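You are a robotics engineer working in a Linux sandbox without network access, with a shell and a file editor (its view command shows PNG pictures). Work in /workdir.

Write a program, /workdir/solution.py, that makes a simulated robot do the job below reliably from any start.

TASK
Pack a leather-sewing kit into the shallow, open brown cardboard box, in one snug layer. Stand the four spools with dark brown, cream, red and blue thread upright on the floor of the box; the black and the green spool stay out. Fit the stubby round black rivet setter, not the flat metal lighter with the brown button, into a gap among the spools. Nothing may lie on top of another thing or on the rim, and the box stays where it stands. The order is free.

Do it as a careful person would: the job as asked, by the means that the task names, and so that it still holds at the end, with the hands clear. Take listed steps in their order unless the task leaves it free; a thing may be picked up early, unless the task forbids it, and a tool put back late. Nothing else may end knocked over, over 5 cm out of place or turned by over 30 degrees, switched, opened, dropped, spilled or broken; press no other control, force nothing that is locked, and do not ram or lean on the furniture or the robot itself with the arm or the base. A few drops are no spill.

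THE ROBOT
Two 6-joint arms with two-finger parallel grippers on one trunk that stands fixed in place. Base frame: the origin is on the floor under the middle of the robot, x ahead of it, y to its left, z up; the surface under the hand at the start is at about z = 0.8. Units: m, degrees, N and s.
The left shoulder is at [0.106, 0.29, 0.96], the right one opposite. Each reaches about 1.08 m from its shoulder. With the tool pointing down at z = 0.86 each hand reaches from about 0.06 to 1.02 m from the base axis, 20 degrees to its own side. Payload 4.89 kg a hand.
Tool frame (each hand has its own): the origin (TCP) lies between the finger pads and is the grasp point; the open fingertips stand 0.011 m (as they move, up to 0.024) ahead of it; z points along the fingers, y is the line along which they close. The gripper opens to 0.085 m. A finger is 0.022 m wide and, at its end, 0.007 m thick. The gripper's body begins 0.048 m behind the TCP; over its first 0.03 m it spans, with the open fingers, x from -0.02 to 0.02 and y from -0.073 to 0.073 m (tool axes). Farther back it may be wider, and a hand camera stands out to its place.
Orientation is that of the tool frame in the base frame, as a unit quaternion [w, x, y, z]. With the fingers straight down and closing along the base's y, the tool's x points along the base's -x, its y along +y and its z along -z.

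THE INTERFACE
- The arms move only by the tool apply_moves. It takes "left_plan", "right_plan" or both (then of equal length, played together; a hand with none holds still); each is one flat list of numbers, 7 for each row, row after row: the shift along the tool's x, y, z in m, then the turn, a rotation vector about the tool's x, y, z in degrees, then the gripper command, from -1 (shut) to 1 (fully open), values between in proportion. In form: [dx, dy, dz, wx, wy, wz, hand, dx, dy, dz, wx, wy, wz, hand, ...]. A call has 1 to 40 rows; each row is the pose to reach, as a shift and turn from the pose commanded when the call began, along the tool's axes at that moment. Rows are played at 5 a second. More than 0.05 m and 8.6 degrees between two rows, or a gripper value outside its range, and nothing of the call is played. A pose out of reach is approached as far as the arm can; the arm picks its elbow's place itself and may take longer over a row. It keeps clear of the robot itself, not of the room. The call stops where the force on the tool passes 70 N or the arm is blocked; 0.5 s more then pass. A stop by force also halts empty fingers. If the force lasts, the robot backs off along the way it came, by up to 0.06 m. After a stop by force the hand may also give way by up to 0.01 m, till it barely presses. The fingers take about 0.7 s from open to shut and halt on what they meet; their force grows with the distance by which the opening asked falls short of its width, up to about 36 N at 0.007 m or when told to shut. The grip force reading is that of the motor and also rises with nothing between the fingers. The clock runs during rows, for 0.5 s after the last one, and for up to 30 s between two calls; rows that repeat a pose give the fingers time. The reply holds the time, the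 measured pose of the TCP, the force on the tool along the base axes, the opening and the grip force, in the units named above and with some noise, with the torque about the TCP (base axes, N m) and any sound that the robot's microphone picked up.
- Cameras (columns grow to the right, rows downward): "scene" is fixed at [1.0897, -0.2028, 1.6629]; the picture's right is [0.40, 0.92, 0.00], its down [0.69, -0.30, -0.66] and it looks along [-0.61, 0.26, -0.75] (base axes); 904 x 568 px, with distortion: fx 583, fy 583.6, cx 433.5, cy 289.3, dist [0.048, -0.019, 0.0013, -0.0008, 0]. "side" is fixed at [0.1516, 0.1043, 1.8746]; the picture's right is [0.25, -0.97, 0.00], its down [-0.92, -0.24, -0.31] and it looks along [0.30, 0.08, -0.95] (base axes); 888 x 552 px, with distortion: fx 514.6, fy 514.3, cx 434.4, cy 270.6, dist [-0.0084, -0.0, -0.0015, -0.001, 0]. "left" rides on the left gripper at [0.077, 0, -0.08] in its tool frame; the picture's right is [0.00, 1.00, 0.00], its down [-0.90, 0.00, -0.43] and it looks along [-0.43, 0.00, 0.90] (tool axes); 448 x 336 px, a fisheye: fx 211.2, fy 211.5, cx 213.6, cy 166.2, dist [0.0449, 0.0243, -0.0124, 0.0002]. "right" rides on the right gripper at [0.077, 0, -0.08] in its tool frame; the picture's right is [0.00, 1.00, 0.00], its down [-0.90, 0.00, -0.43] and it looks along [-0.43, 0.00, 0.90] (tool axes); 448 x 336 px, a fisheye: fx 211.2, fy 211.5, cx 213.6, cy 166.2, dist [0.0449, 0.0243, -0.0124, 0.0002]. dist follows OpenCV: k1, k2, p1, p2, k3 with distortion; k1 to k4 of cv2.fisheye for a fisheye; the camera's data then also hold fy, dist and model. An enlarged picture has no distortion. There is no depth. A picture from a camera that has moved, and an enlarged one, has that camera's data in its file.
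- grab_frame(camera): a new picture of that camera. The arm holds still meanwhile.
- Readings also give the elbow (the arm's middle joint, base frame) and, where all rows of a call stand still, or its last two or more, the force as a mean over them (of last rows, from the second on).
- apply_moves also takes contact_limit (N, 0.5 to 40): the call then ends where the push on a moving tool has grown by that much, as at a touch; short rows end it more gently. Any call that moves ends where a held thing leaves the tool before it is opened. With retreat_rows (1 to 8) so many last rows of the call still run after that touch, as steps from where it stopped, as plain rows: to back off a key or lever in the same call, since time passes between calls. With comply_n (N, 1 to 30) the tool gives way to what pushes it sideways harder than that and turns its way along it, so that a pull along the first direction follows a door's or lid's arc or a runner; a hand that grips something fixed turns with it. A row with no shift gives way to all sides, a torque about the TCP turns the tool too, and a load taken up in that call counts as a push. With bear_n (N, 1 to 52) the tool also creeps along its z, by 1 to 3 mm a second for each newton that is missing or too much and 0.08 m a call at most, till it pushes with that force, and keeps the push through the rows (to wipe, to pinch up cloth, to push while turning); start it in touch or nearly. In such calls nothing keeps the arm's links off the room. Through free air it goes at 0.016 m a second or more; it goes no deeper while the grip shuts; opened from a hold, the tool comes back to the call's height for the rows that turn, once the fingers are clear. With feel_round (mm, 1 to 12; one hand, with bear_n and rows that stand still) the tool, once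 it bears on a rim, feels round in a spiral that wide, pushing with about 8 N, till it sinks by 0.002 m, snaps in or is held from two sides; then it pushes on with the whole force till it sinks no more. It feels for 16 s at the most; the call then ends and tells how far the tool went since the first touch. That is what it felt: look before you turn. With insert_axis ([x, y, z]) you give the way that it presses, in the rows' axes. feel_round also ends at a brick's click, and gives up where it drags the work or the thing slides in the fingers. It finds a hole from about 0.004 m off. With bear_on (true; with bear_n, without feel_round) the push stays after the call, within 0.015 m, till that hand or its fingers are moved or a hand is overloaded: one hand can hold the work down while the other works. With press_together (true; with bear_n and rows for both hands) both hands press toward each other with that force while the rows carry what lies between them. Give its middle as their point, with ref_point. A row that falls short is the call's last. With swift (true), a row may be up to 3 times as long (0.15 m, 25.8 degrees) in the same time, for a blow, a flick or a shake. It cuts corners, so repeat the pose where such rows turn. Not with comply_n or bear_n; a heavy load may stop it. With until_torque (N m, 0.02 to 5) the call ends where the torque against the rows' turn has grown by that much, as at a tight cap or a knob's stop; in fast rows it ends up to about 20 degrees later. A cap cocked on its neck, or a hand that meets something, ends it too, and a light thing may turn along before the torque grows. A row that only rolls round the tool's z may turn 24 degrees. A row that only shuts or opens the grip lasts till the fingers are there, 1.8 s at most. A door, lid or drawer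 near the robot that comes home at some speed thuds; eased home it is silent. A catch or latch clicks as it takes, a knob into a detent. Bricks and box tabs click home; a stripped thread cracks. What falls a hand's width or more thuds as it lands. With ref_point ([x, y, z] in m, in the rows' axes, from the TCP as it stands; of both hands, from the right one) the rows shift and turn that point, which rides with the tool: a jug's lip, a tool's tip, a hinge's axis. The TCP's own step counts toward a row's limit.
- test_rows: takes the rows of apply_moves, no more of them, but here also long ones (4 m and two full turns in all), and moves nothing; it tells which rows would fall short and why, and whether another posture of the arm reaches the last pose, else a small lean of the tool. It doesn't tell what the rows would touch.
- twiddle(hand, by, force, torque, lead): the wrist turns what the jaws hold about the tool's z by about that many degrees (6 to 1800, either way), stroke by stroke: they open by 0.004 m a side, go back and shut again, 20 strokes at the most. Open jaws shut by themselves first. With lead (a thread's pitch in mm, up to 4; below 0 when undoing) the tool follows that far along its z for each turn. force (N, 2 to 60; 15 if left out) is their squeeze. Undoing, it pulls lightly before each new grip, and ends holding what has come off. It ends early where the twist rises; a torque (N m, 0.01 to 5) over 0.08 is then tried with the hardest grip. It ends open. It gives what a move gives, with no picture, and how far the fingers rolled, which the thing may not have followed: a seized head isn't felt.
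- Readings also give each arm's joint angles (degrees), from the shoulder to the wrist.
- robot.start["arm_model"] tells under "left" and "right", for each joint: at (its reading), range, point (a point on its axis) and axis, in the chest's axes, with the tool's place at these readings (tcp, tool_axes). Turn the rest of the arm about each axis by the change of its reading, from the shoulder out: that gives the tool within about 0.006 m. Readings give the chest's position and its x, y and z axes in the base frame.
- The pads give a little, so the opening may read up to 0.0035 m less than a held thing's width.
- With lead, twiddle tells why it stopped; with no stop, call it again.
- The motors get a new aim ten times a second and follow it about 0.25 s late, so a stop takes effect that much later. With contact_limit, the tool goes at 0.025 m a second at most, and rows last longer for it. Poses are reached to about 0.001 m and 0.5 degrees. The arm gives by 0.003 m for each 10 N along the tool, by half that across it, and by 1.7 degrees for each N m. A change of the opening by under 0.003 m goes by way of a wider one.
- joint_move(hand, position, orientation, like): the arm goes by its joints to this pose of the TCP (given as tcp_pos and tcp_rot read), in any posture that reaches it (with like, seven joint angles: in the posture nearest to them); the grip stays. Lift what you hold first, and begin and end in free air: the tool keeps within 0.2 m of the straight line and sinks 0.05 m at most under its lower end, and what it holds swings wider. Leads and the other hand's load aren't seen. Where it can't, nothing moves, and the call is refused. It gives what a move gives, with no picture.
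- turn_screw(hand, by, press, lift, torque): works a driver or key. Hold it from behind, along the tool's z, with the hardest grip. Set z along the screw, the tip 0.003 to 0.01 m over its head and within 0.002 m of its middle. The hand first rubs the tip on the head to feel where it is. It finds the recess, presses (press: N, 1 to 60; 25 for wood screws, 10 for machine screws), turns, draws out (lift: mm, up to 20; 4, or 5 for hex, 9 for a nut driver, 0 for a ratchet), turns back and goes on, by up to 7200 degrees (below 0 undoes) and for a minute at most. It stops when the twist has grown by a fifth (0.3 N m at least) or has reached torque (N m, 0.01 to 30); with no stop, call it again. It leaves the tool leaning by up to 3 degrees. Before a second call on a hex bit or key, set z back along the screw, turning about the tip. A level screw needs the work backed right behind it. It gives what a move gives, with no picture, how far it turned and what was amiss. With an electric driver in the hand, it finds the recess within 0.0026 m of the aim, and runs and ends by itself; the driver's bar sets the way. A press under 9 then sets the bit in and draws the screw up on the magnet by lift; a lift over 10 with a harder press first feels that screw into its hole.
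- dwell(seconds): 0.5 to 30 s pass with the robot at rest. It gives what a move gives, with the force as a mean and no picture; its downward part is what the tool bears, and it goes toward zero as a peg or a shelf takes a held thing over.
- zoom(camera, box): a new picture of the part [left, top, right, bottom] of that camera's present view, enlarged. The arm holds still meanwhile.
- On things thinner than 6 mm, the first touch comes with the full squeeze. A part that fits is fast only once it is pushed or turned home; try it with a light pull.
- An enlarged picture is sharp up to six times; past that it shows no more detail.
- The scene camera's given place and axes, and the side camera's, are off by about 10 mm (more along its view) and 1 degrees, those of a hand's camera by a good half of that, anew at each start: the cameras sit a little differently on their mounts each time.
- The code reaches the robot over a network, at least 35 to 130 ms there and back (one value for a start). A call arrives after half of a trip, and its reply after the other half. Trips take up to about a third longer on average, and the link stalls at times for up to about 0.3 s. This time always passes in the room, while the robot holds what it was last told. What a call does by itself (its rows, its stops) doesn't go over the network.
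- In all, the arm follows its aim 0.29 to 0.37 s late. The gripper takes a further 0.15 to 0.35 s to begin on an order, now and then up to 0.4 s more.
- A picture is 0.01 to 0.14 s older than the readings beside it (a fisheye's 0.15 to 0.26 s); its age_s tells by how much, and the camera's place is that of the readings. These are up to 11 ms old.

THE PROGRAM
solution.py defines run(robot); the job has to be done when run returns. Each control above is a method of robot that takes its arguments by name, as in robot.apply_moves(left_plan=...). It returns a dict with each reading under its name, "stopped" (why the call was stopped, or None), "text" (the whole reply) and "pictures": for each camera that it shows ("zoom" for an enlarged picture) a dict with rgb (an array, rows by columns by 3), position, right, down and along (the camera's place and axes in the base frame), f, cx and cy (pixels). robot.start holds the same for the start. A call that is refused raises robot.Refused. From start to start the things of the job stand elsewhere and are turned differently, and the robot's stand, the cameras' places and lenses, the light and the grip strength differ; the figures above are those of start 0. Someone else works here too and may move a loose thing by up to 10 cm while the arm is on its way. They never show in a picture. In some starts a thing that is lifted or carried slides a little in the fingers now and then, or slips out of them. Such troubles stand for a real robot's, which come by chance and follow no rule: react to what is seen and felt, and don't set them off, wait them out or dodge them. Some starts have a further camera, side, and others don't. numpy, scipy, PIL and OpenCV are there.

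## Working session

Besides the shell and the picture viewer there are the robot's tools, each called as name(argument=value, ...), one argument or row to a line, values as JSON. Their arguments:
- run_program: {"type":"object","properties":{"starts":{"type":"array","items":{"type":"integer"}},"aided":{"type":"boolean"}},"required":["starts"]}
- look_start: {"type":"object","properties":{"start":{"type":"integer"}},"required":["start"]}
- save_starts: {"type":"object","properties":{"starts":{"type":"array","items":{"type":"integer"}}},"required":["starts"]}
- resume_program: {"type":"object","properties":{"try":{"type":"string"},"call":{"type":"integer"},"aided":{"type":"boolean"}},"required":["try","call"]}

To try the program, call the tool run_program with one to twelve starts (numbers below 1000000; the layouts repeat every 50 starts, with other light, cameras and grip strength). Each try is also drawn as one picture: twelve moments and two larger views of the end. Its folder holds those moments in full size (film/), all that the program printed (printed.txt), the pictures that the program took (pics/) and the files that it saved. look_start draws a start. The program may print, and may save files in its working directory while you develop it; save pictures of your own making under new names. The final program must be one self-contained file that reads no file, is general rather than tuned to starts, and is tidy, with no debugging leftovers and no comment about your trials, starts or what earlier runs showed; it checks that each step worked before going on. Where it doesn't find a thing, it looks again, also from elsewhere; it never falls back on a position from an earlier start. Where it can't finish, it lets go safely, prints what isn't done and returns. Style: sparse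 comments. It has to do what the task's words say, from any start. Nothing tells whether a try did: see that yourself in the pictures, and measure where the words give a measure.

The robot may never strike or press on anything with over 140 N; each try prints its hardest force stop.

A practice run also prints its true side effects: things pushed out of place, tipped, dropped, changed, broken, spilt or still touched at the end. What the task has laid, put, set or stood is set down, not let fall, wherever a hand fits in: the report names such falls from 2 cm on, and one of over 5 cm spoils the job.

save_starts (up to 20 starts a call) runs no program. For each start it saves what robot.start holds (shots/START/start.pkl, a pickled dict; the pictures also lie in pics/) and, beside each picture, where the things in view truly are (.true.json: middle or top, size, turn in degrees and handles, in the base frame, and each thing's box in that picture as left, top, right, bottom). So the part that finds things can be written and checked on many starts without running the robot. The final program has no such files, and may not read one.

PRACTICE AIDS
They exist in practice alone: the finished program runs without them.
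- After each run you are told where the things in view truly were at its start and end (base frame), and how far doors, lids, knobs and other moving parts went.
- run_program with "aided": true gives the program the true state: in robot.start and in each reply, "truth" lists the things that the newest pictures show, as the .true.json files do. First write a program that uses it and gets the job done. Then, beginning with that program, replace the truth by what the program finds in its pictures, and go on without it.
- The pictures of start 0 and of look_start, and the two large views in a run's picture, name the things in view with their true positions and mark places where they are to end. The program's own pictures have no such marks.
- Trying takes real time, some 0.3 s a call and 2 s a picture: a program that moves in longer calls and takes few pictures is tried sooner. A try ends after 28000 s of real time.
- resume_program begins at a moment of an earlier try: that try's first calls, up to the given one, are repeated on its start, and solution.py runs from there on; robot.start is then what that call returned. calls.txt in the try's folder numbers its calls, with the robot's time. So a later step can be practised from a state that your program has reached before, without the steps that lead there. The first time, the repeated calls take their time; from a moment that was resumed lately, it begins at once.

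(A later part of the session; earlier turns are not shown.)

run_program(
  starts=[20,21,22,23,24,25,26,27,28,29],
)

```text
start 20: the program ran to its end; ended at 348 s after 252 calls; force stops 0; side effects: none; picture: runs/021_start20/film.png
truly, at the start (base frame, m): thread spool middle [0.375, 0.076, 0.823], turned 151.0 degrees; gift box top [0.503, -0.006, 0.804], turned 3.0 degrees; thread spool middle [0.474, 0.214, 0.823], turned -26.0 degrees; thread spool middle [0.383, -0.517, 0.823], turned 11.0 degrees; thread spool middle [0.554, -0.325, 0.823], turned 63.0 degrees; rivet setter middle [0.855, 0.087, 0.81], turned -85.0 degrees; gift box middle [0.503, -0.006, 0.82], turned 3.0 degrees; sanding block middle [0.655, -0.22, 0.815], turned -85.0 degrees; edge slicker middle [0.688, -0.37, 0.812], turned -8.0 degrees; clamp knob middle [0.76, 0.253, 0.88], turned to 0.0 degrees (shut -660.0, open 1800.0); wool dauber middle [0.702, -0.044, 0.807], turned 120.0 degrees; moving jaw middle [0.809, 0.273, 0.935], slid to 0.0 (shut -0.006, open 0.015); wool dauber middle [0.687, -0.093, 0.807], turned 112.0 degrees; leather coaster middle [0.775, -0.3, 0.802], turned -30.0 degrees; hard felt block middle [0.68, -0.54, 0.809], turned -70.0 degrees; unstitched key pouch middle [0.905, 0.297, 1.06], turned -87.0 degrees
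truly, at the end (base frame, m): thread spool middle [0.539, -0.041, 0.827], turned 152.0 degrees; gift box top [0.503, -0.005, 0.804], turned 3.0 degrees; thread spool middle [0.471, -0.043, 0.827], turned -25.0 degrees; thread spool middle [0.536, 0.034, 0.827], turned -12.0 degrees; thread spool middle [0.466, 0.031, 0.827], turned 65.0 degrees; rivet setter middle [0.503, -0.007, 0.814], turned -87.0 degrees; hard felt block middle [0.68, -0.54, 0.809], turned -70.0 degrees; edge slicker middle [0.688, -0.37, 0.812], turned -8.0 degrees; glue brush middle [0.63, 0.7, 0.805], turned -86.0 degrees; edge burnisher plug middle [0.805, -0.597, 0.9], turned -180.0 degrees
truly, parts that move: clamp knob turns from -660 (shut) to 1800 (open) degrees: 0 at the start, 0 to 0 on the way, 0 at the end; moving jaw slides from -6 (shut) to 15 (open) mm: 0 at the start, 0 to 0 on the way, 0 at the end; lighter button slides from 0 (shut) to 3 (open) mm: -0 at the start, -0 to -0 on the way, -0 at the end
The kit is packed.

start 21: the program ran to its end; ended at 434 s after 307 calls; force stops 0; side effects: none; picture: runs/021_start21/film.png
truly, at the start (base frame, m): thread spool middle [0.561, 0.336, 0.823], turned -71.0 degrees; gift box top [0.421, 0.061, 0.804], turned 84.0 degrees; thread spool middle [0.507, -0.063, 0.823], turned 78.0 degrees; thread spool middle [0.35, -0.349, 0.823], turned 123.0 degrees; thread spool middle [0.522, -0.314, 0.823], turned -43.0 degrees; rivet setter middle [0.855, 0.087, 0.81], turned -85.0 degrees; clamp knob middle [0.76, 0.253, 0.88], turned to 0.0 degrees (shut -660.0, open 1800.0); moving jaw middle [0.809, 0.272, 0.935], slid to 0.0 (shut -0.006, open 0.015); sanding block middle [0.655, -0.22, 0.815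], turned -85.0 degrees; edge slicker middle [0.688, -0.37, 0.812], turned -8.0 degrees; unstitched key pouch middle [0.905, 0.297, 1.06], turned -87.0 degrees; wool dauber middle [0.702, -0.044, 0.807], turned 120.0 degrees; gift box middle [0.421, 0.061, 0.82], turned 84.0 degrees; wool dauber middle [0.687, -0.093, 0.807], turned 112.0 degrees; leather coaster middle [0.775, -0.3, 0.802], turned -30.0 degrees; mini lighter middle [0.869, 0.072, 0.806], turned -75.0 degrees
truly, at the end (base frame, m): thread spool middle [0.381, 0.032, 0.827], turned -77.0 degrees; gift box top [0.421, 0.062, 0.804], turned 84.0 degrees; thread spool middle [0.389, 0.1, 0.827], turned 77.0 degrees; thread spool middle [0.454, 0.023, 0.827], turned 123.0 degrees; thread spool middle [0.461, 0.092, 0.827], turned 149.0 degrees; rivet setter middle [0.42, 0.061, 0.814], turned -6.0 degrees; hard felt block middle [0.68, -0.54, 0.809], turned -70.0 degrees; edge slicker middle [0.688, -0.37, 0.812], turned -8.0 degrees; glue brush middle [0.63, 0.7, 0.805], turned -86.0 degrees; edge burnisher plug middle [0.805, -0.597, 0.9], turned 180.0 degrees
truly, parts that move: clamp knob turns from -660 (shut) to 1800 (open) degrees: 0 at the start, 0 to 0 on the way, 0 at the end; moving jaw slides from -6 (shut) to 15 (open) mm: 0 at the start, 0 to 0 on the way, 0 at the end; lighter button slides from 0 (shut) to 3 (open) mm: -0 at the start, -0 to -0 on the way, -0 at the end
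Trying again: it slipped out of the fingers.
Trying again: it slipped out of the fingers.
The kit is packed.

start 22: the program ran to its end; ended at 315 s after 231 calls; force stops 0; side effects: none; picture: runs/021_start22/film.png
truly, at the start (base frame, m): thread spool middle [0.302, 0.518, 0.823], turned -137.0 degrees; gift box top [0.366, 0.103, 0.804], turned -76.0 degrees; thread spool middle [0.366, 0.253, 0.823], turned 91.0 degrees; thread spool middle [0.362, -0.159, 0.823], turned 55.0 degrees; thread spool middle [0.494, -0.044, 0.823], turned -83.0 degrees; rivet setter middle [0.805, 0.037, 0.81], turned -85.0 degrees; wool dauber middle [0.652, -0.094, 0.807], turned 120.0 degrees; wool dauber middle [0.637, -0.143, 0.807], turned 112.0 degrees; clamp knob middle [0.71, 0.203, 0.88], turned to 0.0 degrees (shut -660.0, open 1800.0); sanding block middle [0.605, -0.27, 0.815], turned -85.0 degrees; gift box middle [0.366, 0.103, 0.82], turned -76.0 degrees; moving jaw middle [0.759, 0.222, 0.935], slid to 0.0 (shut -0.006, open 0.015); leather panel middle [0.775, -0.18, 0.801], turned -98.0 degrees; mini lighter middle [0.819, 0.022, 0.806], turned -75.0 degrees; lighter button middle [0.834, 0.033, 0.806], slid to -0.0 (shut 0.0, open 0.003); unstitched key pouch middle [0.855, 0.247, 1.06], turned -87.0 degrees
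truly, at the end (base frame, m): thread spool middle [0.41, 0.079, 0.827], turned 43.0 degrees; gift box top [0.366, 0.103, 0.804], turned -76.0 degrees; thread spool middle [0.338, 0.061, 0.827], turned 90.0 degrees; thread spool middle [0.394, 0.145, 0.827], turned 55.0 degrees; thread spool middle [0.322, 0.127, 0.827], turned -83.0 degrees; rivet setter middle [0.365, 0.102, 0.814], turned 14.0 degrees; edge slicker middle [0.638, -0.42, 0.812], turned -8.0 degrees; glue brush middle [0.58, 0.65, 0.805], turned -86.0 degrees; hard felt block middle [0.63, -0.59, 0.809], turned -70.0 degrees; sanding block middle [0.605, -0.27, 0.815], turned -85.0 degrees; edge burnisher plug middle [0.755, -0.647, 0.9], turned 180.0 degrees; door key middle [0.726, 0.584, 0.802], turned -10.0 degrees; leather coaster middle [0.725, -0.35, 0.802], turned -30.0 degrees; moving jaw middle [0.759, 0.222, 0.935], slid to 0.0 (shut -0.006, open 0.015); magnetic key pouch middle [0.715, 0.67, 0.804], turned -84.0 degrees; clamp knob middle [0.71, 0.203, 0.88], turned to 0.0 degrees (shut -660.0, open 1800.0)
truly, parts that move: clamp knob turns from -660 (shut) to 1800 (open) degrees: 0 at the start, 0 to 0 on the way, 0 at the end; moving jaw slides from -6 (shut) to 15 (open) mm: 0 at the start, 0 to 0 on the way, 0 at the end; lighter button slides from 0 (shut) to 3 (open) mm: -0 at the start, -0 to -0 on the way, -0 at the end
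The kit is packed.

start 23: the program ran to its end; ended at 349 s after 245 calls; force stops 0; side effects: none; picture: runs/021_start23/film.png
truly, at the start (base frame, m): thread spool middle [0.402, 0.156, 0.823], turned 52.0 degrees; gift box top [0.433, -0.013, 0.804], turned -63.0 degrees; thread spool middle [0.448, 0.272, 0.823], turned 36.0 degrees; thread spool middle [0.565, -0.106, 0.823], turned 170.0 degrees; thread spool middle [0.531, -0.289, 0.823], turned 179.0 degrees; rivet setter middle [0.905, 0.037, 0.81], turned -85.0 degrees; moving jaw middle [0.859, 0.222, 0.935], slid to 0.0 (shut -0.006, open 0.015); clamp knob middle [0.81, 0.203, 0.88], turned to 0.0 degrees (shut -660.0, open 1800.0); sanding block middle [0.705, -0.27, 0.815], turned -85.0 degrees; unstitched key pouch middle [0.955, 0.247, 1.06], turned -87.0 degrees; wool dauber middle [0.737, -0.143, 0.807], turned 112.0 degrees; wool dauber middle [0.752, -0.094, 0.807], turned 120.0 degrees; harness needle middle [1.003, 0.232, 1.079], turned -82.0 degrees; gift box middle [0.433, -0.013, 0.82], turned -63.0 degrees; edge slicker middle [0.738, -0.42, 0.812], turned -8.0 degrees; waxed thread middle [0.997, 0.257, 0.928]
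truly, at the end (base frame, m): thread spool middle [0.416, -0.06, 0.827], turned 50.0 degrees; gift box top [0.433, -0.013, 0.804], turned -63.0 degrees; thread spool middle [0.482, -0.026, 0.827], turned -143.0 degrees; thread spool middle [0.383, 0.001, 0.827], turned 171.0 degrees; thread spool middle [0.451, 0.035, 0.827], turned -180.0 degrees; rivet setter middle [0.435, -0.013, 0.814], turned 27.0 degrees; glue brush middle [0.68, 0.65, 0.805], turned -86.0 degrees; edge slicker middle [0.738, -0.42, 0.812], turned -8.0 degrees; hard felt block middle [0.73, -0.59, 0.809], turned -70.0 degrees
truly, parts that move: moving jaw slides from -6 (shut) to 15 (open) mm: 0 at the start, 0 to 0 on the way, 0 at the end; clamp knob turns from -660 (shut) to 1800 (open) degrees: 0 at the start, 0 to 0 on the way, 0 at the end; lighter button slides from 0 (shut) to 3 (open) mm: -0 at the start, -0 to -0 on the way, -0 at the end
The kit is packed.

start 24: the program ran to its end; ended at 336 s after 232 calls; force stops 0; side effects: none; picture: runs/021_start24/film.png
truly, at the start (base frame, m): thread spool middle [0.607, 0.301, 0.823], turned 69.0 degrees; gift box top [0.571, 0.052, 0.804], turned -21.0 degrees; thread spool middle [0.386, 0.3, 0.823], turned -3.0 degrees; thread spool middle [0.504, -0.106, 0.823], turned 127.0 degrees; thread spool middle [0.509, -0.352, 0.823], turned -69.0 degrees; rivet setter middle [0.905, 0.087, 0.81], turned -85.0 degrees; moving jaw middle [0.859, 0.272, 0.935], slid to 0.0 (shut -0.006, open 0.015); clamp knob middle [0.81, 0.253, 0.88], turned to 0.0 degrees (shut -660.0, open 1800.0); wool dauber middle [0.737, -0.093, 0.807], turned 112.0 degrees; sanding block middle [0.705, -0.22, 0.815],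 turned -85.0 degrees; wool dauber middle [0.752, -0.044, 0.807], turned 120.0 degrees; gift box middle [0.571, 0.052, 0.82], turned -21.0 degrees; unstitched key pouch middle [0.955, 0.297, 1.06], turned -87.0 degrees; harness needle middle [1.003, 0.282, 1.079], turned -82.0 degrees; edge slicker middle [0.738, -0.37, 0.812], turned -8.0 degrees; waxed thread middle [0.997, 0.307, 0.928]
truly, at the end (base frame, m): thread spool middle [0.591, 0.004, 0.827], turned 68.0 degrees; gift box top [0.572, 0.052, 0.804], turned -21.0 degrees; thread spool middle [0.526, 0.032, 0.827], turned -2.0 degrees; thread spool middle [0.618, 0.073, 0.827], turned -52.0 degrees; thread spool middle [0.553, 0.099, 0.827], turned -69.0 degrees; rivet setter middle [0.572, 0.053, 0.814], turned -111.0 degrees; hard felt block middle [0.73, -0.54, 0.809], turned -70.0 degrees; glue brush middle [0.68, 0.7, 0.805], turned -86.0 degrees; edge slicker middle [0.738, -0.37, 0.812], turned -8.0 degrees
truly, parts that move: moving jaw slides from -6 (shut) to 15 (open) mm: 0 at the start, 0 to 0 on the way, 0 at the end; clamp knob turns from -660 (shut) to 1800 (open) degrees: 0 at the start, 0 to 0 on the way, 0 at the end; lighter button slides from 0 (shut) to 3 (open) mm: -0 at the start, -0 to -0 on the way, -0 at the end
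The kit is packed.

start 25: the program ran to its end; ended at 397 s after 264 calls; force stops 0; side effects: none; picture: runs/021_start25/film.png
truly, at the start (base frame, m): thread spool middle [0.486, 0.376, 0.823], turned -104.0 degrees; gift box top [0.588, 0.01, 0.804], turned -81.0 degrees; thread spool middle [0.522, 0.266, 0.823], turned -23.0 degrees; thread spool middle [0.478, -0.449, 0.823], turned -129.0 degrees; thread spool middle [0.45, -0.144, 0.823], turned 9.0 degrees; rivet setter middle [0.905, 0.087, 0.81], turned -85.0 degrees; moving jaw middle [0.859, 0.272, 0.935], slid to 0.0 (shut -0.006, open 0.015); clamp knob middle [0.81, 0.253, 0.88], turned to 0.0 degrees (shut -660.0, open 1800.0); unstitched key pouch middle [0.955, 0.297, 1.06], turned -87.0 degrees; sanding block middle [0.705, -0.22, 0.815], turned -85.0 degrees; edge slicker middle [0.738, -0.37, 0.812], turned -8.0 degrees; waxed thread middle [0.997, 0.307, 0.928]; wool dauber middle [0.737, -0.093, 0.807], turned 112.0 degrees; wool dauber middle [0.752, -0.044, 0.807], turned 120.0 degrees; door key middle [0.826, 0.634, 0.802], turned -10.0 degrees; granite slab middle [0.969, 0.331, 0.815], turned -89.0 degrees
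truly, at the end (base frame, m): thread spool middle [0.556, -0.029, 0.827], turned -106.0 degrees; gift box top [0.589, 0.011, 0.804], turned -81.0 degrees; thread spool middle [0.63, -0.019, 0.827], turned -22.0 degrees; thread spool middle [0.547, 0.038, 0.827], turned -134.0 degrees; thread spool middle [0.62, 0.051, 0.827], turned 14.0 degrees; rivet setter middle [0.588, 0.008, 0.814], turned 9.0 degrees; hard felt block middle [0.73, -0.54, 0.809], turned -70.0 degrees; edge slicker middle [0.738, -0.37, 0.812], turned -8.0 degrees; glue brush middle [0.68, 0.7, 0.805], turned -86.0 degrees
truly, parts that move: moving jaw slides from -6 (shut) to 15 (open) mm: 0 at the start, 0 to 0 on the way, 0 at the end; clamp knob turns from -660 (shut) to 1800 (open) degrees: 0 at the start, 0 to 0 on the way, 0 at the end; lighter button slides from 0 (shut) to 3 (open) mm: -0 at the start, -0 to -0 on the way, -0 at the end
Trying again: it slipped out of the fingers.
The kit is packed.

start 26: the program ran to its end; ended at 340 s after 247 calls; force stops 0; side effects: none; picture: runs/021_start26/film.png
truly, at the start (base frame, m): thread spool middle [0.463, 0.347, 0.823], turned -36.0 degrees; gift box top [0.559, 0.017, 0.804], turned -127.0 degrees; thread spool middle [0.401, 0.064, 0.823], turned 58.0 degrees; thread spool middle [0.559, -0.183, 0.823], turned 13.0 degrees; thread spool middle [0.622, -0.387, 0.823], turned -121.0 degrees; rivet setter middle [0.905, 0.137, 0.81], turned -85.0 degrees; edge slicker middle [0.738, -0.32, 0.812], turned -8.0 degrees; sanding block middle [0.705, -0.17, 0.815], turned -85.0 degrees; gift box middle [0.559, 0.017, 0.82], turned -127.0 degrees; hard felt block middle [0.73, -0.49, 0.809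], turned -70.0 degrees; edge burnisher plug middle [0.855, -0.547, 0.9], turned 180.0 degrees; leather coaster middle [0.825, -0.25, 0.802], turned -30.0 degrees; clamp knob middle [0.81, 0.303, 0.88], turned to 0.0 degrees (shut -660.0, open 1800.0); moving jaw middle [0.859, 0.322, 0.935], slid to 0.0 (shut -0.006, open 0.015); wool dauber middle [0.752, 0.006, 0.807], turned 120.0 degrees; wool dauber middle [0.737, -0.043, 0.807], turned 112.0 degrees
truly, at the end (base frame, m): thread spool middle [0.569, -0.035, 0.827], turned -36.0 degrees; gift box top [0.56, 0.016, 0.804], turned -127.0 degrees; thread spool middle [0.611, 0.023, 0.827], turned 59.0 degrees; thread spool middle [0.55, 0.066, 0.827], turned 13.0 degrees; thread spool middle [0.51, 0.01, 0.827], turned 61.0 degrees; rivet setter middle [0.558, 0.015, 0.814], turned -37.0 degrees; hard felt block middle [0.73, -0.49, 0.809], turned -70.0 degrees
truly, parts that move: clamp knob turns from -660 (shut) to 1800 (open) degrees: 0 at the start, 0 to 0 on the way, 0 at the end; moving jaw slides from -6 (shut) to 15 (open) mm: 0 at the start, 0 to 0 on the way, 0 at the end; lighter button slides from 0 (shut) to 3 (open) mm: -0 at the start, -0 to -0 on the way, -0 at the end
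The kit is packed.

start 27: the program ran to its end; ended at 411 s after 304 calls; force stops 0; side effects: none; picture: runs/021_start27/film.png
truly, at the start (base frame, m): thread spool middle [0.585, 0.116, 0.823], turned -91.0 degrees; gift box top [0.451, -0.034, 0.804], turned 20.0 degrees; thread spool middle [0.433, 0.257, 0.823], turned -136.0 degrees; thread spool middle [0.538, -0.26, 0.823], turned -5.0 degrees; thread spool middle [0.612, -0.456, 0.823], turned -12.0 degrees; rivet setter middle [0.905, 0.137, 0.81], turned -85.0 degrees; edge slicker middle [0.738, -0.32, 0.812], turned -8.0 degrees; hard felt block middle [0.73, -0.49, 0.809], turned -70.0 degrees; sanding block middle [0.705, -0.17, 0.815], turned -85.0 degrees; edge burnisher plug middle [0.855, -0.547, 0.9], turned 180.0 degrees; wool dauber middle [0.752, 0.006, 0.807], turned 120.0 degrees; leather coaster middle [0.825, -0.25, 0.802], turned -30.0 degrees; wool dauber middle [0.737, -0.043, 0.807], turned 112.0 degrees; gift box middle [0.451, -0.034, 0.82], turned 20.0 degrees; clamp knob middle [0.81, 0.303, 0.88], turned to 0.0 degrees (shut -660.0, open 1800.0); moving jaw middle [0.859, 0.322, 0.935], slid to 0.0 (shut -0.006, open 0.015)
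truly, at the end (base frame, m): thread spool middle [0.431, -0.08, 0.827], turned -90.0 degrees; gift box top [0.452, -0.034, 0.804], turned 20.0 degrees; thread spool middle [0.498, -0.056, 0.827], turned 41.0 degrees; thread spool middle [0.407, -0.011, 0.827], turned -4.0 degrees; thread spool middle [0.471, 0.012, 0.827], turned 0.0 degrees; rivet setter middle [0.45, -0.033, 0.814], turned -70.0 degrees; hard felt block middle [0.73, -0.49, 0.809], turned -70.0 degrees
truly, parts that move: clamp knob turns from -660 (shut) to 1800 (open) degrees: 0 at the start, 0 to 0 on the way, 0 at the end; moving jaw slides from -6 (shut) to 15 (open) mm: 0 at the start, 0 to 0 on the way, 0 at the end; lighter button slides from 0 (shut) to 3 (open) mm: -0 at the start, -0 to -0 on the way, -0 at the end
Trying again: it slipped out of the fingers.
Trying again: it slipped out of the fingers.
Trying again: it slipped out of the fingers.
The kit is packed.

start 28: the program ran to its end; ended at 338 s after 235 calls; force stops 0; side effects: none; picture: runs/021_start28/film.png
truly, at the start (base frame, m): thread spool middle [0.447, 0.266, 0.823], turned 179.0 degrees; gift box top [0.443, -0.091, 0.804], turned -128.0 degrees; thread spool middle [0.54, 0.282, 0.823], turned 22.0 degrees; thread spool middle [0.399, -0.271, 0.823], turned -176.0 degrees; thread spool middle [0.529, -0.389, 0.823], turned -153.0 degrees; rivet setter middle [0.855, 0.087, 0.81], turned -85.0 degrees; moving jaw middle [0.809, 0.273, 0.935], slid to 0.0 (shut -0.006, open 0.015); clamp knob middle [0.76, 0.253, 0.88], turned to 0.0 degrees (shut -660.0, open 1800.0); sanding block middle [0.655, -0.22, 0.815], turned -85.0 degrees; edge slicker middle [0.688, -0.37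, 0.812], turned -8.0 degrees; unstitched key pouch middle [0.905, 0.297, 1.06], turned -87.0 degrees; gift box middle [0.443, -0.091, 0.82], turned -128.0 degrees; wool dauber middle [0.687, -0.093, 0.807], turned 112.0 degrees; harness needle middle [0.953, 0.282, 1.079], turned -82.0 degrees; leather coaster middle [0.775, -0.3, 0.802], turned -30.0 degrees; wool dauber middle [0.702, -0.044, 0.807], turned 120.0 degrees
truly, at the end (base frame, m): thread spool middle [0.45, -0.139, 0.827], turned 179.0 degrees; gift box top [0.443, -0.091, 0.804], turned -129.0 degrees; thread spool middle [0.494, -0.086, 0.827], turned 24.0 degrees; thread spool middle [0.435, -0.042, 0.827], turned -177.0 degrees; thread spool middle [0.392, -0.093, 0.827], turned 27.0 degrees; rivet setter middle [0.442, -0.091, 0.814], turned -39.0 degrees; hard felt block middle [0.68, -0.54, 0.809], turned -70.0 degrees; edge slicker middle [0.688, -0.37, 0.812], turned -8.0 degrees; glue brush middle [0.63, 0.7, 0.805], turned -86.0 degrees; edge burnisher plug middle [0.805, -0.597, 0.9], turned -180.0 degrees
truly, parts that move: moving jaw slides from -6 (shut) to 15 (open) mm: 0 at the start, 0 to 0 on the way, 0 at the end; clamp knob turns from -660 (shut) to 1800 (open) degrees: 0 at the start, 0 to 0 on the way, 0 at the end; lighter button slides from 0 (shut) to 3 (open) mm: -0 at the start, -0 to -0 on the way, -0 at the end
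The kit is packed.

start 29: the program ran to its end; ended at 349 s after 270 calls; force stops 0; side effects: none; picture: runs/021_start29/film.png
truly, at the start (base frame, m): thread spool middle [0.342, 0.349, 0.823], turned 175.0 degrees; gift box top [0.533, 0.143, 0.804], turned 38.0 degrees; thread spool middle [0.437, 0.555, 0.823], turned -161.0 degrees; thread spool middle [0.388, 0.172, 0.823], turned 15.0 degrees; thread spool middle [0.372, -0.052, 0.823], turned 160.0 degrees; rivet setter middle [0.855, 0.087, 0.81], turned -85.0 degrees; wool dauber middle [0.702, -0.044, 0.807], turned 120.0 degrees; wool dauber middle [0.687, -0.093, 0.807], turned 112.0 degrees; gift box middle [0.533, 0.143, 0.82], turned 38.0 degrees; sanding block middle [0.655, -0.22, 0.815], turned -85.0 degrees; clamp knob middle [0.76, 0.253, 0.88], turned to 0.0 degrees (shut -660.0, open 1800.0); leather panel middle [0.825, -0.13, 0.801], turned -98.0 degrees; mini lighter middle [0.869, 0.073, 0.806], turned -75.0 degrees; moving jaw middle [0.809, 0.273, 0.935], slid to 0.0 (shut -0.006, open 0.015); glue brush middle [0.63, 0.7, 0.805], turned -86.0 degrees; lighter button middle [0.884, 0.083, 0.806], slid to -0.0 (shut 0.0, open 0.003)
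truly, at the end (base frame, m): thread spool middle [0.532, 0.092, 0.827], turned 175.0 degrees; gift box top [0.534, 0.143, 0.804], turned 38.0 degrees; thread spool middle [0.483, 0.151, 0.827], turned 17.0 degrees; thread spool middle [0.584, 0.135, 0.827], turned 14.0 degrees; thread spool middle [0.538, 0.195, 0.827], turned 160.0 degrees; rivet setter middle [0.533, 0.14, 0.814], turned -52.0 degrees; hard felt block middle [0.68, -0.54, 0.809], turned -70.0 degrees; edge slicker middle [0.688, -0.37, 0.812], turned -8.0 degrees; glue brush middle [0.63, 0.7, 0.805], turned -86.0 degrees; edge burnisher plug middle [0.805, -0.597, 0.9], turned -180.0 degrees; sanding block middle [0.655, -0.22, 0.815], turned -85.0 degrees
truly, parts that move: clamp knob turns from -660 (shut) to 1800 (open) degrees: 0 at the start, 0 to 0 on the way, 0 at the end; moving jaw slides from -6 (shut) to 15 (open) mm: 0 at the start, 0 to 0 on the way, 0 at the end; lighter button slides from 0 (shut) to 3 (open) mm: -0 at the start, -0 to -0 on the way, -0 at the end; orange pouch flap turns from 0 (shut) to 165 (open) degrees: -0 at the start, -0 to -0 on the way, -0 at the end
The kit is packed.
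```

```bash
cd /workdir; ls; ls runs | tail -20; wc -l solution.py; ls runs/021_start27 runs/021_start27/film; cat runs/021_start27/printed.txt; echo ---; cat runs/021_start21/printed.txt; echo ---; cat runs/021_start25/printed.txt
```

```text
dev
mk.sh
mont.py
pics
runs
shots
solution.py
start0
v
020_start152
020_start153
020_start154
020_start155
020_start156
020_start157
020_start158
020_start159
020_start160
020_start161
021_start20
021_start21
021_start22
021_start23
021_start24
021_start25
021_start26
021_start27
021_start28
021_start29
963 solution.py
runs/021_start27:
calls.txt
film
film.png
pics
printed.txt
solution.py

runs/021_start27/film:
00_0s.png
01_24s.png
02_44s.png
03_75s.png
04_101s.png
05_120s.png
06_155s.png
07_184s.png
08_231s.png
09_287s.png
10_336s.png
11_411s.png
Trying again: it slipped out of the fingers.
Trying again: it slipped out of the fingers.
Trying again: it slipped out of the fingers.
The kit is packed.
---
Trying again: it slipped out of the fingers.
Trying again: it slipped out of the fingers.
The kit is packed.
---
Trying again: it slipped out of the fingers.
The kit is packed.
```

```bash
cd /workdir; sed -n 1,480p solution.py
```

```text
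"""Packs four spools and a rivet setter into a cardboard box, guided by the two hand cameras."""
from itertools import chain

import cv2
import numpy as np
from scipy.optimize import least_squares
from scipy.spatial.transform import Rotation

TABLE = 0.8
BOX_HALF = np.array([0.060, 0.0625])
WALL, RIM, FLOOR = 0.003, TABLE + 0.040, TABLE + 0.004
SPOOL_R, SPOOL_H, THREAD_R, HOLE_R = 0.0205, 0.047, 0.0175, 0.0064
SETTER_LEN, HEAD_LEN, HEAD_R, SHANK_R = 0.044, 0.024, 0.0095, 0.006
LYING_Z = TABLE + SPOOL_R
WANTED = ("dark brown", "cream", "red", "blue")
FINE = 0.00025

OPEN, SPOOL_GAP, SETTER_GAP = 0.085, 0.0395, 0.045
CLEAR, HOVER = TABLE + 0.115, TABLE + 0.085
REACH, BACK = 0.9, 0.62
CORNER = BOX_HALF - WALL - SPOOL_R - 0.0018

# Hand poses for looking: x, y, z, yaw and (survey only) pitch.
SURVEY = [(0.45, 0.48, 1.12, 0, 0), (0.45, 0.15, 1.12, 0, 0), (0.46, 0.2, 0.97, -80, 0),
          (0.44, 0.25, 1.02, -150, 0), (0.5, 0.25, 0.95, 0, 15), (0.45, 0.25, 0.97, 80, 0)]
LOOKOUTS = [(x, y * side, z, 0) for side in (1, -1) for x, y, z in
            ((0.42, 0.1, 1.06), (0.42, 0.35, 1.06), (0.42, 0.6, 1.06), (0.62, 0.45, 1.15), (0.62, 0.12, 1.15))]
BACK_LOOKOUTS = [(0.74, 0.08, 1.15, -150), (0.8, 0.02, 1.15, -100)]


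# ---------------------------------------------------------------- geometry

def norm(v):
    return float(np.linalg.norm(v))


def heading(deg):
    return np.stack([np.cos(np.radians(deg)), np.sin(np.radians(deg))], -1)


def frame(deg):
    return heading(np.array([deg, deg + 90]))


def bearing(v):
    return float(np.degrees(np.arctan2(v[1], v[0])))


def wrap(deg, period=360):
    return (deg + period / 2) % period - period / 2


def toward(axis, deg):
    """Of an axis' two headings, the one nearer to deg."""
    return deg + wrap(axis - deg, 180)


def at(xy, z):
    xy = np.asarray(xy, float)[..., :2]
    return np.concatenate([xy, np.broadcast_to(z, xy.shape[:-1])[..., None]], -1)


def blur(img, sigma):
    return cv2.GaussianBlur(img, (0, 0), sigma)


def peaks(score, floor, spacing):
    top = cv2.dilate(score, np.ones((spacing, spacing), np.uint8))
    cells = np.argwhere((score >= top) & (score > floor))
    return cells[np.argsort(-score[tuple(cells.T)])]


def ridge(profiles):
    """Place (in samples, interpolated) and height of the maximum of each row."""
    k = np.clip(profiles.argmax(1), 1, profiles.shape[1] - 2)
    a, b, c = (profiles[np.arange(len(k)), k + d] for d in (-1, 0, 1))
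    return k + np.clip(0.5 * (a - c) / np.minimum(a - 2 * b + c, -1e-9), -1, 1), b


# ---------------------------------------------------------------- cameras

class View:
    """A hand camera's picture; mount is the camera's shift and turn from its stated pose."""

    def __init__(self, picture, mount=np.zeros(6)):
        self.rgb = np.asarray(picture["rgb"], np.float32)
        self.stated_axes = Rotation.from_matrix(
            np.c_[picture["right"], picture["down"], picture["along"]]).as_matrix()
        self.stated_pos = np.array(picture["position"], float)
        self.focal = np.array([picture["f"], picture.get("fy", picture["f"])])
        self.centre = np.array([picture["cx"], picture["cy"]]) - 0.5
        self.fisheye = picture["dist"] if picture.get("model") == "fisheye" else None
        self.remount(mount)

    def remount(self, mount):
        self.pos = self.stated_pos + self.stated_axes @ mount[:3]
        self.axes = self.stated_axes @ Rotation.from_rotvec(mount[3:]).as_matrix()

    def project(self, points):
        d = (np.asarray(points, float) - self.pos) @ self.axes
        if self.fisheye is None:
            scale = 1 / np.maximum(d[..., 2], 1e-3)
        else:
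            r = np.hypot(d[..., 0], d[..., 1]) + 1e-12
            angle = np.minimum(np.arctan2(r, d[..., 2]), 1.4)
            scale = angle * np.polyval([*self.fisheye[::-1], 1], angle ** 2) / r
        return d[..., :2] * scale[..., None] * self.focal + self.centre

    def sample(self, points, lowest=0.25):
        """Colours at a grid of points, and which of them lie in the picture ahead of the fingers."""
        uv = self.project(points).astype(np.float32)
        colours = cv2.remap(self.rgb, uv[..., 0], uv[..., 1], cv2.INTER_CUBIC, borderMode=cv2.BORDER_REPLICATE)
        seen = np.all((uv > 1) & (uv < np.array(self.rgb.shape[1::-1]) - 2), -1)
        if self.fisheye is not None:
            n = (uv - self.centre) / self.focal
            seen &= (np.hypot(n[..., 0], n[..., 1]) < 1.05) & (n[..., 1] < lowest)
        return np.maximum(colours, 0), seen

    def chart(self, middle, half, z, res, lowest=0.25):
        """The picture laid flat on the plane at height z: colours, mask and each cell's x, y."""
        steps = np.arange(-half, half + res / 2, res)
        xy = np.stack(np.meshgrid(middle[0] + steps, middle[1] + steps, indexing="ij"), -1)
        return *self.sample(at(xy, z), lowest), xy


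def grain_matches(views, reach):
    """Patches of bare wood found in two views: view numbers, both rays and a weight matrix."""
    middle, res, h = np.mean([v.pos[:2] for v in views], 0), 0.0012, 14
    maps = []
    for view in views:
        img, seen, xy = view.chart(middle, 0.3, TABLE, res, lowest=0.17)
        grey = np.log(img.mean(2) + 20)
        grain = blur(grey, 1.0) - blur(grey, 5)
        bare = seen & (blur(grey, 3) > np.median(grey[seen]) - 0.3) & (blur(np.abs(grain), 3) < 0.07)
        maps.append((grain, cv2.erode(bare.astype(np.uint8), np.ones((2 * h + 7,) * 2, np.uint8))))
    found, m = [], h + reach
    for i, (a, mask_a) in enumerate(maps):
        for j, (b, mask_b) in enumerate(maps[:i]):
            mask = np.pad((mask_a & mask_b)[m:-m, m:-m], m)
            corners = cv2.goodFeaturesToTrack(a, 80, 0.001, 11, mask=mask, blockSize=17)
            for c, r in [] if corners is None else corners[:, 0].astype(int):
                fit = cv2.matchTemplate(b[r - m:r + m + 1, c - m:c + m + 1],
                                        a[r - h:r + h + 1, c - h:c + h + 1], cv2.TM_CCOEFF_NORMED)
                y, x = np.unravel_index(fit.argmax(), fit.shape)
                if fit[y, x] < 0.7 or min(x, y) == 0 or max(x, y) == 2 * reach:
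                    continue
                n = fit[y - 1:y + 2, x - 1:x + 2].astype(float)
                cross = (n[0, 2] + n[2, 0] - n[2, 2] - n[0, 0]) / 4
                curve = np.array([[2 * n[1, 1] - n[0, 1] - n[2, 1], cross], [cross, 2 * n[1, 1] - n[1, 0] - n[1, 2]]])
                sharp, axes = np.linalg.eigh(curve)
                if sharp[0] < 0.004:
                    continue
                shift = np.linalg.solve(curve, [n[2, 1] - n[0, 1], n[1, 2] - n[1, 0]]) / 2 + [y - reach, x - reach]
                found.append((i, j, (at(xy[r, c], TABLE) - views[i].pos) @ views[i].axes,
                              (at(xy[r, c] + shift * res, TABLE) - views[j].pos) @ views[j].axes,
                              (axes * np.sqrt(np.minimum(sharp / (1.02 - n[1, 1]), 1))).T))
    return [np.array(column) for column in zip(*found)]


def calibrate(views):
    """The mount at which all views agree on the table's grain, and how many patches then agree."""
    axes, places = np.array([v.stated_axes for v in views]), np.array([v.stated_pos for v in views])

    def landing(mount, k, rays):
        start = places[k] + axes[k] @ mount[:3]
        rays = np.einsum("nij,nj->ni", axes[k], Rotation.from_rotvec(mount[3:]).apply(rays))
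        return start[:, :2] + rays[:, :2] * ((TABLE - start[:, 2]) / rays[:, 2])[:, None]

    def misfit(mount, i, j, rays_i, rays_j, weight):
        gaps = np.einsum("nij,nj->ni", weight, landing(mount, i, rays_i) - landing(mount, j, rays_j))
        return np.r_[gaps.ravel() * 1000, mount * 15]

    mount, agreeing = np.zeros(6), 0
    for reach, scales in ((22, (4, 1.2, 0.4)), (4, (0.3,))):
        matches = grain_matches(views, reach)
        if not matches:
            break
        for scale in scales:
            fit = least_squares(misfit, mount, args=matches, loss="cauchy", f_scale=scale, x_scale=0.003)
            mount = fit.x
        for view in views:
            view.remount(mount)
        agreeing = int((np.hypot(*fit.fun[:-6].reshape(-1, 2).T) < 0.7).sum())
    return mount, agreeing


def fit_outline(view, outline, feature, xy, yaw, reaches):
    """Slides an outline onto edges where feature falls outward: its pose and which points found one."""
    for reach in reaches:
        offsets = np.arange(-reach, reach + FINE / 2, FINE)
        points, normals = outline(xy, yaw, view.pos)
        colours, seen = view.sample(points[:, None] + offsets[:, None] * normals[:, None])
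        place, height = ridge(-np.gradient(cv2.GaussianBlur(feature(colours), (9, 1), 1.5), axis=1))
        gaps, usable, step = offsets[0] + place * FINE, seen.all(1) & (height > 0.015), np.zeros(3)
        terms = np.c_[normals[:, :2], np.cross(points - at(xy, 0), normals)[:, 2]]
        for scale in np.geomspace(reach, 0.0006, 8):
            w = usable / np.hypot(1, ((gaps - terms @ step) / scale) ** 2)
            step = np.linalg.lstsq(terms * w[:, None], gaps * w, rcond=1e-3)[0]
        xy, yaw = xy + step[:2], yaw + np.degrees(step[2])
    return xy, yaw, usable & (np.abs(gaps - terms @ step) < 0.0012)


def best_matches(feature, xy, inside, yaws, floor):
    """Where a shape stands out most from its surroundings in a chart, as (score, xy, yaw)."""
    res = xy[1, 0, 0] - xy[0, 0, 0]
    cells = np.moveaxis(np.mgrid[-1:1:2j * round(0.12 / res) + 1j, -1:1:2j * round(0.12 / res) + 1j], 0, -1)
    cells *= res * round(0.12 / res)
    scores = []
    for yaw in yaws:
        body, around = inside(cells @ frame(yaw).T)
        scores.append(cv2.filter2D(feature, -1, body / body.sum() - around / around.sum()))
    best, turned = np.max(scores, 0), np.argmax(scores, 0)
    return [(float(best[r, c]), xy[r, c], yaws[turned[r, c]])
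            for r, c in peaks(best, floor, 2 * round(0.015 / res) + 1)]


# ---------------------------------------------------------------- spools

def fit_top(view, xy, z):
    """Centre of a spool's upper flange near xy, or None if what lies there is no such flange."""
    rays, radii = heading(np.arange(0, 360, 10)), np.arange(0, 0.027, FINE)
    inner = (radii > 0.003) & (radii < 0.0095)
    for _ in range(3):
        colours, seen = view.sample(at(xy + rays[:, None] * radii[:, None], z))
        grey = cv2.GaussianBlur(colours.mean(2), (9, 1), 1.5) ** 2
        edge = radii[inner][0] + ridge(np.gradient(grey, axis=1)[:, inner])[0] * FINE
        terms, keep = np.c_[rays, np.ones(len(rays))], np.ones(len(rays), bool)
        for limit in (0.0012, 0.0007):
            circle = np.linalg.lstsq(terms[keep], edge[keep], rcond=None)[0]
            keep = np.abs(terms @ circle - edge) < limit
        xy = xy + circle[:2]

    def band(r0, r1):
        return np.log(colours[:, (radii >= r0) & (radii <= r1)] + 8).mean(1)

    round_hole = seen[:, inner].all() and keep.mean() > 0.74 and abs(circle[2] - HOLE_R) < 0.0011
    dark_hole = all(np.percentile((band(0.0075, 0.0095) - band(0.003, 0.005)).mean(1), [15, 50]) > [0.08, 0.33])
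    plain = np.percentile(np.abs(band(0.009, 0.012) - band(0.014, 0.017)).max(1), 70) < 0.19
    paler = np.median((band(0.0225, 0.0255) - band(0.009, 0.016)) @ [1, -1, 0]) > 0.012
    return xy if round_hole and dark_hole and plain and (paler or keep.mean() > 0.95) else None


def spool_tops(view, middle, half, z):
    img, seen, xy = view.chart(middle, half, z, 0.0015)
    grey = np.log(img.mean(2) + 8)
    r = np.hypot(*np.mgrid[-12:13, -12:13]) * 0.0015
    disc, ring = (m.astype(np.float32) / m.sum() for m in (r < 0.005, (r > 0.009) & (r < 0.017)))
    flange = cv2.filter2D(grey, -1, ring)
    spread = np.sqrt(np.maximum(cv2.filter2D(grey * grey, -1, ring) - flange ** 2, 0))
    score = (flange - cv2.filter2D(grey, -1, disc) - spread) * seen
    tops = []
    for r, c in peaks(score, 0.06, 13)[:25]:
        top = fit_top(view, xy[r, c], z)
        if top is not None and all(norm(top - other) > SPOOL_R for other in tops):
            tops.append(top)
    return tops


def colour_name(thread, flange):
    ratio = np.log((thread + 3) / (flange + 3))
    red, blue = ratio[0] - ratio[1], ratio[2] - ratio[1]
    if red > 0.58:
        return "red"
    if blue - red > 0.3 and blue > 0.1:
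        return "blue"
    if red > 0.13 and ratio.mean() < -0.95:
        return "dark brown"
    return "cream" if ratio.mean() > -1.4 and red > -0.12 else "other"


def thread_colour(view, xy):
    facing = heading(bearing(view.pos[:2] - xy) + np.linspace(-35, 35, 15))[:, None]
    thread, _ = view.sample(at(xy + THREAD_R * facing + np.zeros((8, 1)), TABLE + np.linspace(0.010, 0.028, 8)))
    flange, _ = view.sample(at(xy + 0.014 * facing, TABLE + SPOOL_H))
    return colour_name(np.median(thread, (0, 1)), np.median(flange, (0, 1)))


def lying_edges(poses, eye):
    """For lying spools (x, y, heading): points on their edges, the edges' directions and which are in sight."""
    centre, axis = at(poses, LYING_Z), at(heading(poses[:, 2]), 0)
    along = np.sum((eye - centre) * axis, 1, keepdims=True)
    up = eye - centre - along * axis
    up /= np.linalg.norm(up, axis=1, keepdims=True)
    basis = np.stack([up, np.cross(axis, up), axis * np.where(along < 0, -1, 1)], 1)
    end, front = SPOOL_H / 2, np.linspace(-70, 70, 9)
    arcs = [(SPOOL_R, end, front), (SPOOL_R, end - 0.003, front), (SPOOL_R, -end, front),
            (THREAD_R, 0.003 - end, front), (SPOOL_R, end, front + 180), (HOLE_R, end, np.arange(0, 360, 45))]
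    lines = [at(np.tile(THREAD_R * heading(side), (10, 1)), np.linspace(-0.017, 0.014, 10)) for side in (-85, 85)]
    points = np.concatenate(lines + [at(r * heading(angles), h) for r, h, angles in arcs])
    directions = np.concatenate([np.tile([0, 0, 1], (20, 1))] + [at(heading(angles + 90), 0) for *_, angles in arcs])
    in_sight = (np.arange(len(points)) < 56) | (np.abs(along) > end + 0.03)
    return centre[:, None] + points @ basis, directions @ basis, in_sight


def lying_matches(view, middle, half, step, headings):
    """Rows (x, y, heading, score) that tell how well a lying spool matches a view's edges on a grid of poses."""
    res = max(step / 4, 0.0005)
    img, seen, xy = view.chart(middle, half + 0.06, LYING_Z, res)
    slope = np.gradient(blur(np.log(img + 20), 0.0007 / res), res, axis=(0, 1))
    slope = slope[0] + 1j * slope[1]
    field = (slope ** 2).sum(-1) / ((np.abs(slope) ** 2).sum(-1) + 2500) * seen
    field = blur(field.real, 0.3 * step / res) + 1j * blur(field.imag, 0.3 * step / res)
    steps, rows = np.arange(-half, half + step / 2, step), []
    for yaw in headings:
        poses = np.stack(np.meshgrid(middle[0] + steps, middle[1] + steps, yaw), -1).reshape(-1, 3)
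        points, directions, in_sight = lying_edges(poses, view.pos)
        rays = (points - view.pos) / (points - view.pos)[..., 2:]
        cells = np.rint((view.pos[:2] + rays[..., :2] * (LYING_Z - view.pos[2]) - xy[0, 0]) / res).astype(int)
        run = (directions - rays * directions[..., 2:]) @ [1, 1j, 0]
        match = -(field[tuple(np.clip(cells, 0, len(xy) - 1).T)].T * np.conj(run) / run).real
        rows.append(np.c_[poses, (match * in_sight).sum(1) / in_sight.sum(1)])
    return np.concatenate(rows)


def lying_spools(view, middle, half, least):
    """Places and headings of what matches a lying spool better than least, the best first."""
    rough, found = lying_matches(view, middle, half, 0.004, np.arange(0, 180, 15)), []
    for _ in range(6):
        guess = rough[rough[:, 3].argmax()].copy()
        rough[np.hypot(*(rough[:, :2] - guess[:2]).T) < 0.012, 3] = -1
        fine = lying_matches(view, guess, 0.005, 0.001, guess[2] + np.arange(-12, 13, 2))
        found.append(fine[fine[:, 3].argmax()])
    return [(row[:2], row[2]) for row in sorted(found, key=lambda row: -row[3]) if row[3] > least]


# ---------------------------------------------------------------- box

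def brownness(img):
    return np.log((img[..., 0] + 10) / (img[..., 2] + 10))


def box_shape(uv):
    out = np.abs(uv).max(-1)
    return (out > 0.025) & (out < 0.058), (out > 0.069) & (out < 0.083)


def box_outline(xy, yaw, eye):
    points, normals = [], []
    for side in range(4):
        (out, run), half = frame(yaw + 90 * side), BOX_HALF[side % 2]
        z = RIM if (eye[:2] - xy) @ out < half else TABLE
        points.append(at(xy + half * out + np.linspace(-0.052, 0.052, 27)[:, None] * run, z))
        normals.append(np.tile(at(out, 0), (27, 1)))
    return np.concatenate(points), np.concatenate(normals)


def box_guesses(view):
    img, seen, xy = view.chart(view.pos, 0.4, RIM - 0.015, 0.004)
    brown, light = brownness(img), img.mean(2)
    wood = np.median(brown[seen & (light >= np.median(light[seen]))])
    return best_matches(np.clip((brown - wood) / 0.45, 0, 1) * seen, xy, box_shape, np.arange(0, 90, 7.5), 0.4)


def fit_box(view, xy, yaw, reaches=(0.012, 0.005, 0.003)):
    """The box's middle, the heading of its shorter width, and the share of each side that is seen there."""
    xy, yaw, backed = fit_outline(view, box_outline, brownness, xy, yaw, reaches)
    return xy, yaw, backed.reshape(4, -1).mean(1)


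# ---------------------------------------------------------------- setter

def blued(img):
    """High on the setter's blue-black steel, lower on wood, card, stone and bright metal."""
    return np.log((img[..., 2] + 6) / (img[..., 0] + 6)) - 0.25 * np.log(img[..., 0] / 25 + 1)


def setter_shape(uv):
    along, across = uv[..., 0], np.abs(uv[..., 1])
    shoulder = HEAD_LEN - SETTER_LEN / 2
    out = np.maximum(np.abs(along) - SETTER_LEN / 2,
                     np.minimum(np.maximum(across - HEAD_R, along - shoulder), across - SHANK_R))
    return out < -0.0005, (out > 0.0005) & (out < 0.004)


def rod_outline(centre, yaw, eye, sections):
    """Outline, seen from eye, of a lying round thing made of sections (from, to, radius)."""
    axis = at(heading(yaw), 0)
    up = (eye - centre) - axis * ((eye - centre) @ axis)
    distance, up = norm(up), up / norm(up)
    side = np.cross(up, axis)
    points, normals = [], []
    for start, end, radius in sections:
        for sign in (-1, 1):
            normal = sign * side * np.sqrt(1 - (radius / distance) ** 2) + up * radius / distance
            for along in np.arange(start + 0.002, end - 0.0015, 0.0015):
                points.append(centre + along * axis + radius * normal)
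                normals.append(normal)
    for sign, along, radius in ((-1, *sections[0][::2]), (1, *sections[-1][1:])):
        bulge = -up if sign * ((eye - centre) @ axis - along) > 0 else up
        for across in np.arange(0.002 - radius, radius - 0.0015, 0.001):
            points.append(centre + along * axis + across * side + np.sqrt(radius ** 2 - across ** 2) * bulge)
            normals.append(sign * axis)
    return np.array(points), np.array(normals)


def setter_guesses(view, middle, half, ground, res):
    img, seen, xy = view.chart(middle, half, ground + HEAD_R, res)
    wood = min(np.median(brownness(img)[seen]), 0.25)
    steel = np.clip(blur(blued(img), 0.7) + wood + 0.15, 0, 0.5) * seen
    return best_matches(steel, xy, setter_shape, np.arange(0, 360, 7.5), 0.1)


def find_setter(view, middle, ground):
    """The setter's middle and the heading from its head to its shank in an enlarged view, or None."""
    half, shoulder = SETTER_LEN / 2, HEAD_LEN - SETTER_LEN / 2
    sections = [(-half, shoulder, HEAD_R), (shoulder, half, SHANK_R)]
    cells = np.stack(np.meshgrid(np.linspace(-0.019, 0.019, 20), np.linspace(-0.004, 0.004, 5)), -1)

    def outline(xy, yaw, eye):
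        return rod_outline(at(xy, ground + HEAD_R), yaw, eye, sections)

    found, best = None, 0.75
    for _, guess, turned in setter_guesses(view, middle, 0.06, ground, 0.001)[:3]:
        for swing in (0, -10, 10, 180):
            xy, yaw, backed = fit_outline(view, outline, blued, guess, turned + swing, (0.003, 0.002, 0.0015))
            body = np.median(view.sample(at(xy + cells @ frame(yaw), ground + HEAD_R))[0], (0, 1))
            black = body[0] < 0.4 * np.percentile(view.rgb[..., 0], 90) and abs(brownness(body)) < 0.4
            if black and backed.mean() > best:
                found, best = (xy, yaw), backed.mean()
    return found


# ---------------------------------------------------------------- arms

class Setback(Exception):
    """A step that did not work out; the job goes on from a new look."""


class Impasse(Exception):
    """Something that no further try will mend."""


def turn(vector):
    return Rotation.from_rotvec(vector, degrees=True).as_matrix()


def pointing(yaw, roll=0, pitch=0):
    """Tool axes with the fingers down, facing yaw, camera behind; roll swings the tips left, pitch back."""
    return turn([0, 0, yaw]) @ turn([roll, 0, 0]) @ turn([0, pitch, 0]) @ np.diag([-1.0, 1.0, -1.0])


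def fingertip(gap):
    """How far the fingertips stand ahead of the TCP."""
    return np.interp(gap, [0.021, 0.042, 0.051, 0.064, 0.085], [0.024, 0.0221, 0.0206, 0.0181, 0.0109])


class Hand:
    def __init__(self, robot, name):
        self.robot, self.name = robot, name
        self.base = np.array(robot.start["arm_model"][name]["point"][0][:2])
        self.side = np.sign(self.base[1])
        self.mount, self.grip = np.zeros(6), 1.0
        self.taken_from = None
        self.read(robot.start)
        self.aim = self.rot

    def read(self, reply):
        self.pos = np.array(reply[f"{self.name}_tcp_pos"], float)
        self.rot = Rotation.from_quat(np.roll(reply[f"{self.name}_tcp_rot"], -1)).as_matrix()
        self.gap = reply[f"{self.name}_finger_gap"]

    def twist(self, xy, yaw):
        """How far the wrist is turned from the middle of its range when it faces yaw over xy."""
        return wrap(yaw - bearing(xy[:2] - self.base) - 12 * self.side)

    def easier(self, xy, yaw):
        return min((yaw, yaw + 180), key=lambda option: abs(self.twist(xy, option)))

    def play(self, rows, **options):
        plan = [float(value) for row in rows for value in (*row, self.grip)]
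        reply = self.robot.apply_moves(**{f"{self.name}_plan": plan}, **options)
        self.read(reply)
        return not reply["stopped"]

    def move(self, pos, rot=None, step=0.04, **options):
        """Straight to a pose, never turning through the wrist's stop. False if something halted it."""
        self.aim = self.aim if rot is None else rot
        for _ in range(6):
            spin = sum(sign * (self.twist(p, bearing(r[:, 1]) - 90) + bearing(p[:2] - self.base))
                       for sign, p, r in ((1, pos, self.aim), (-1, self.pos, self.rot)))
```

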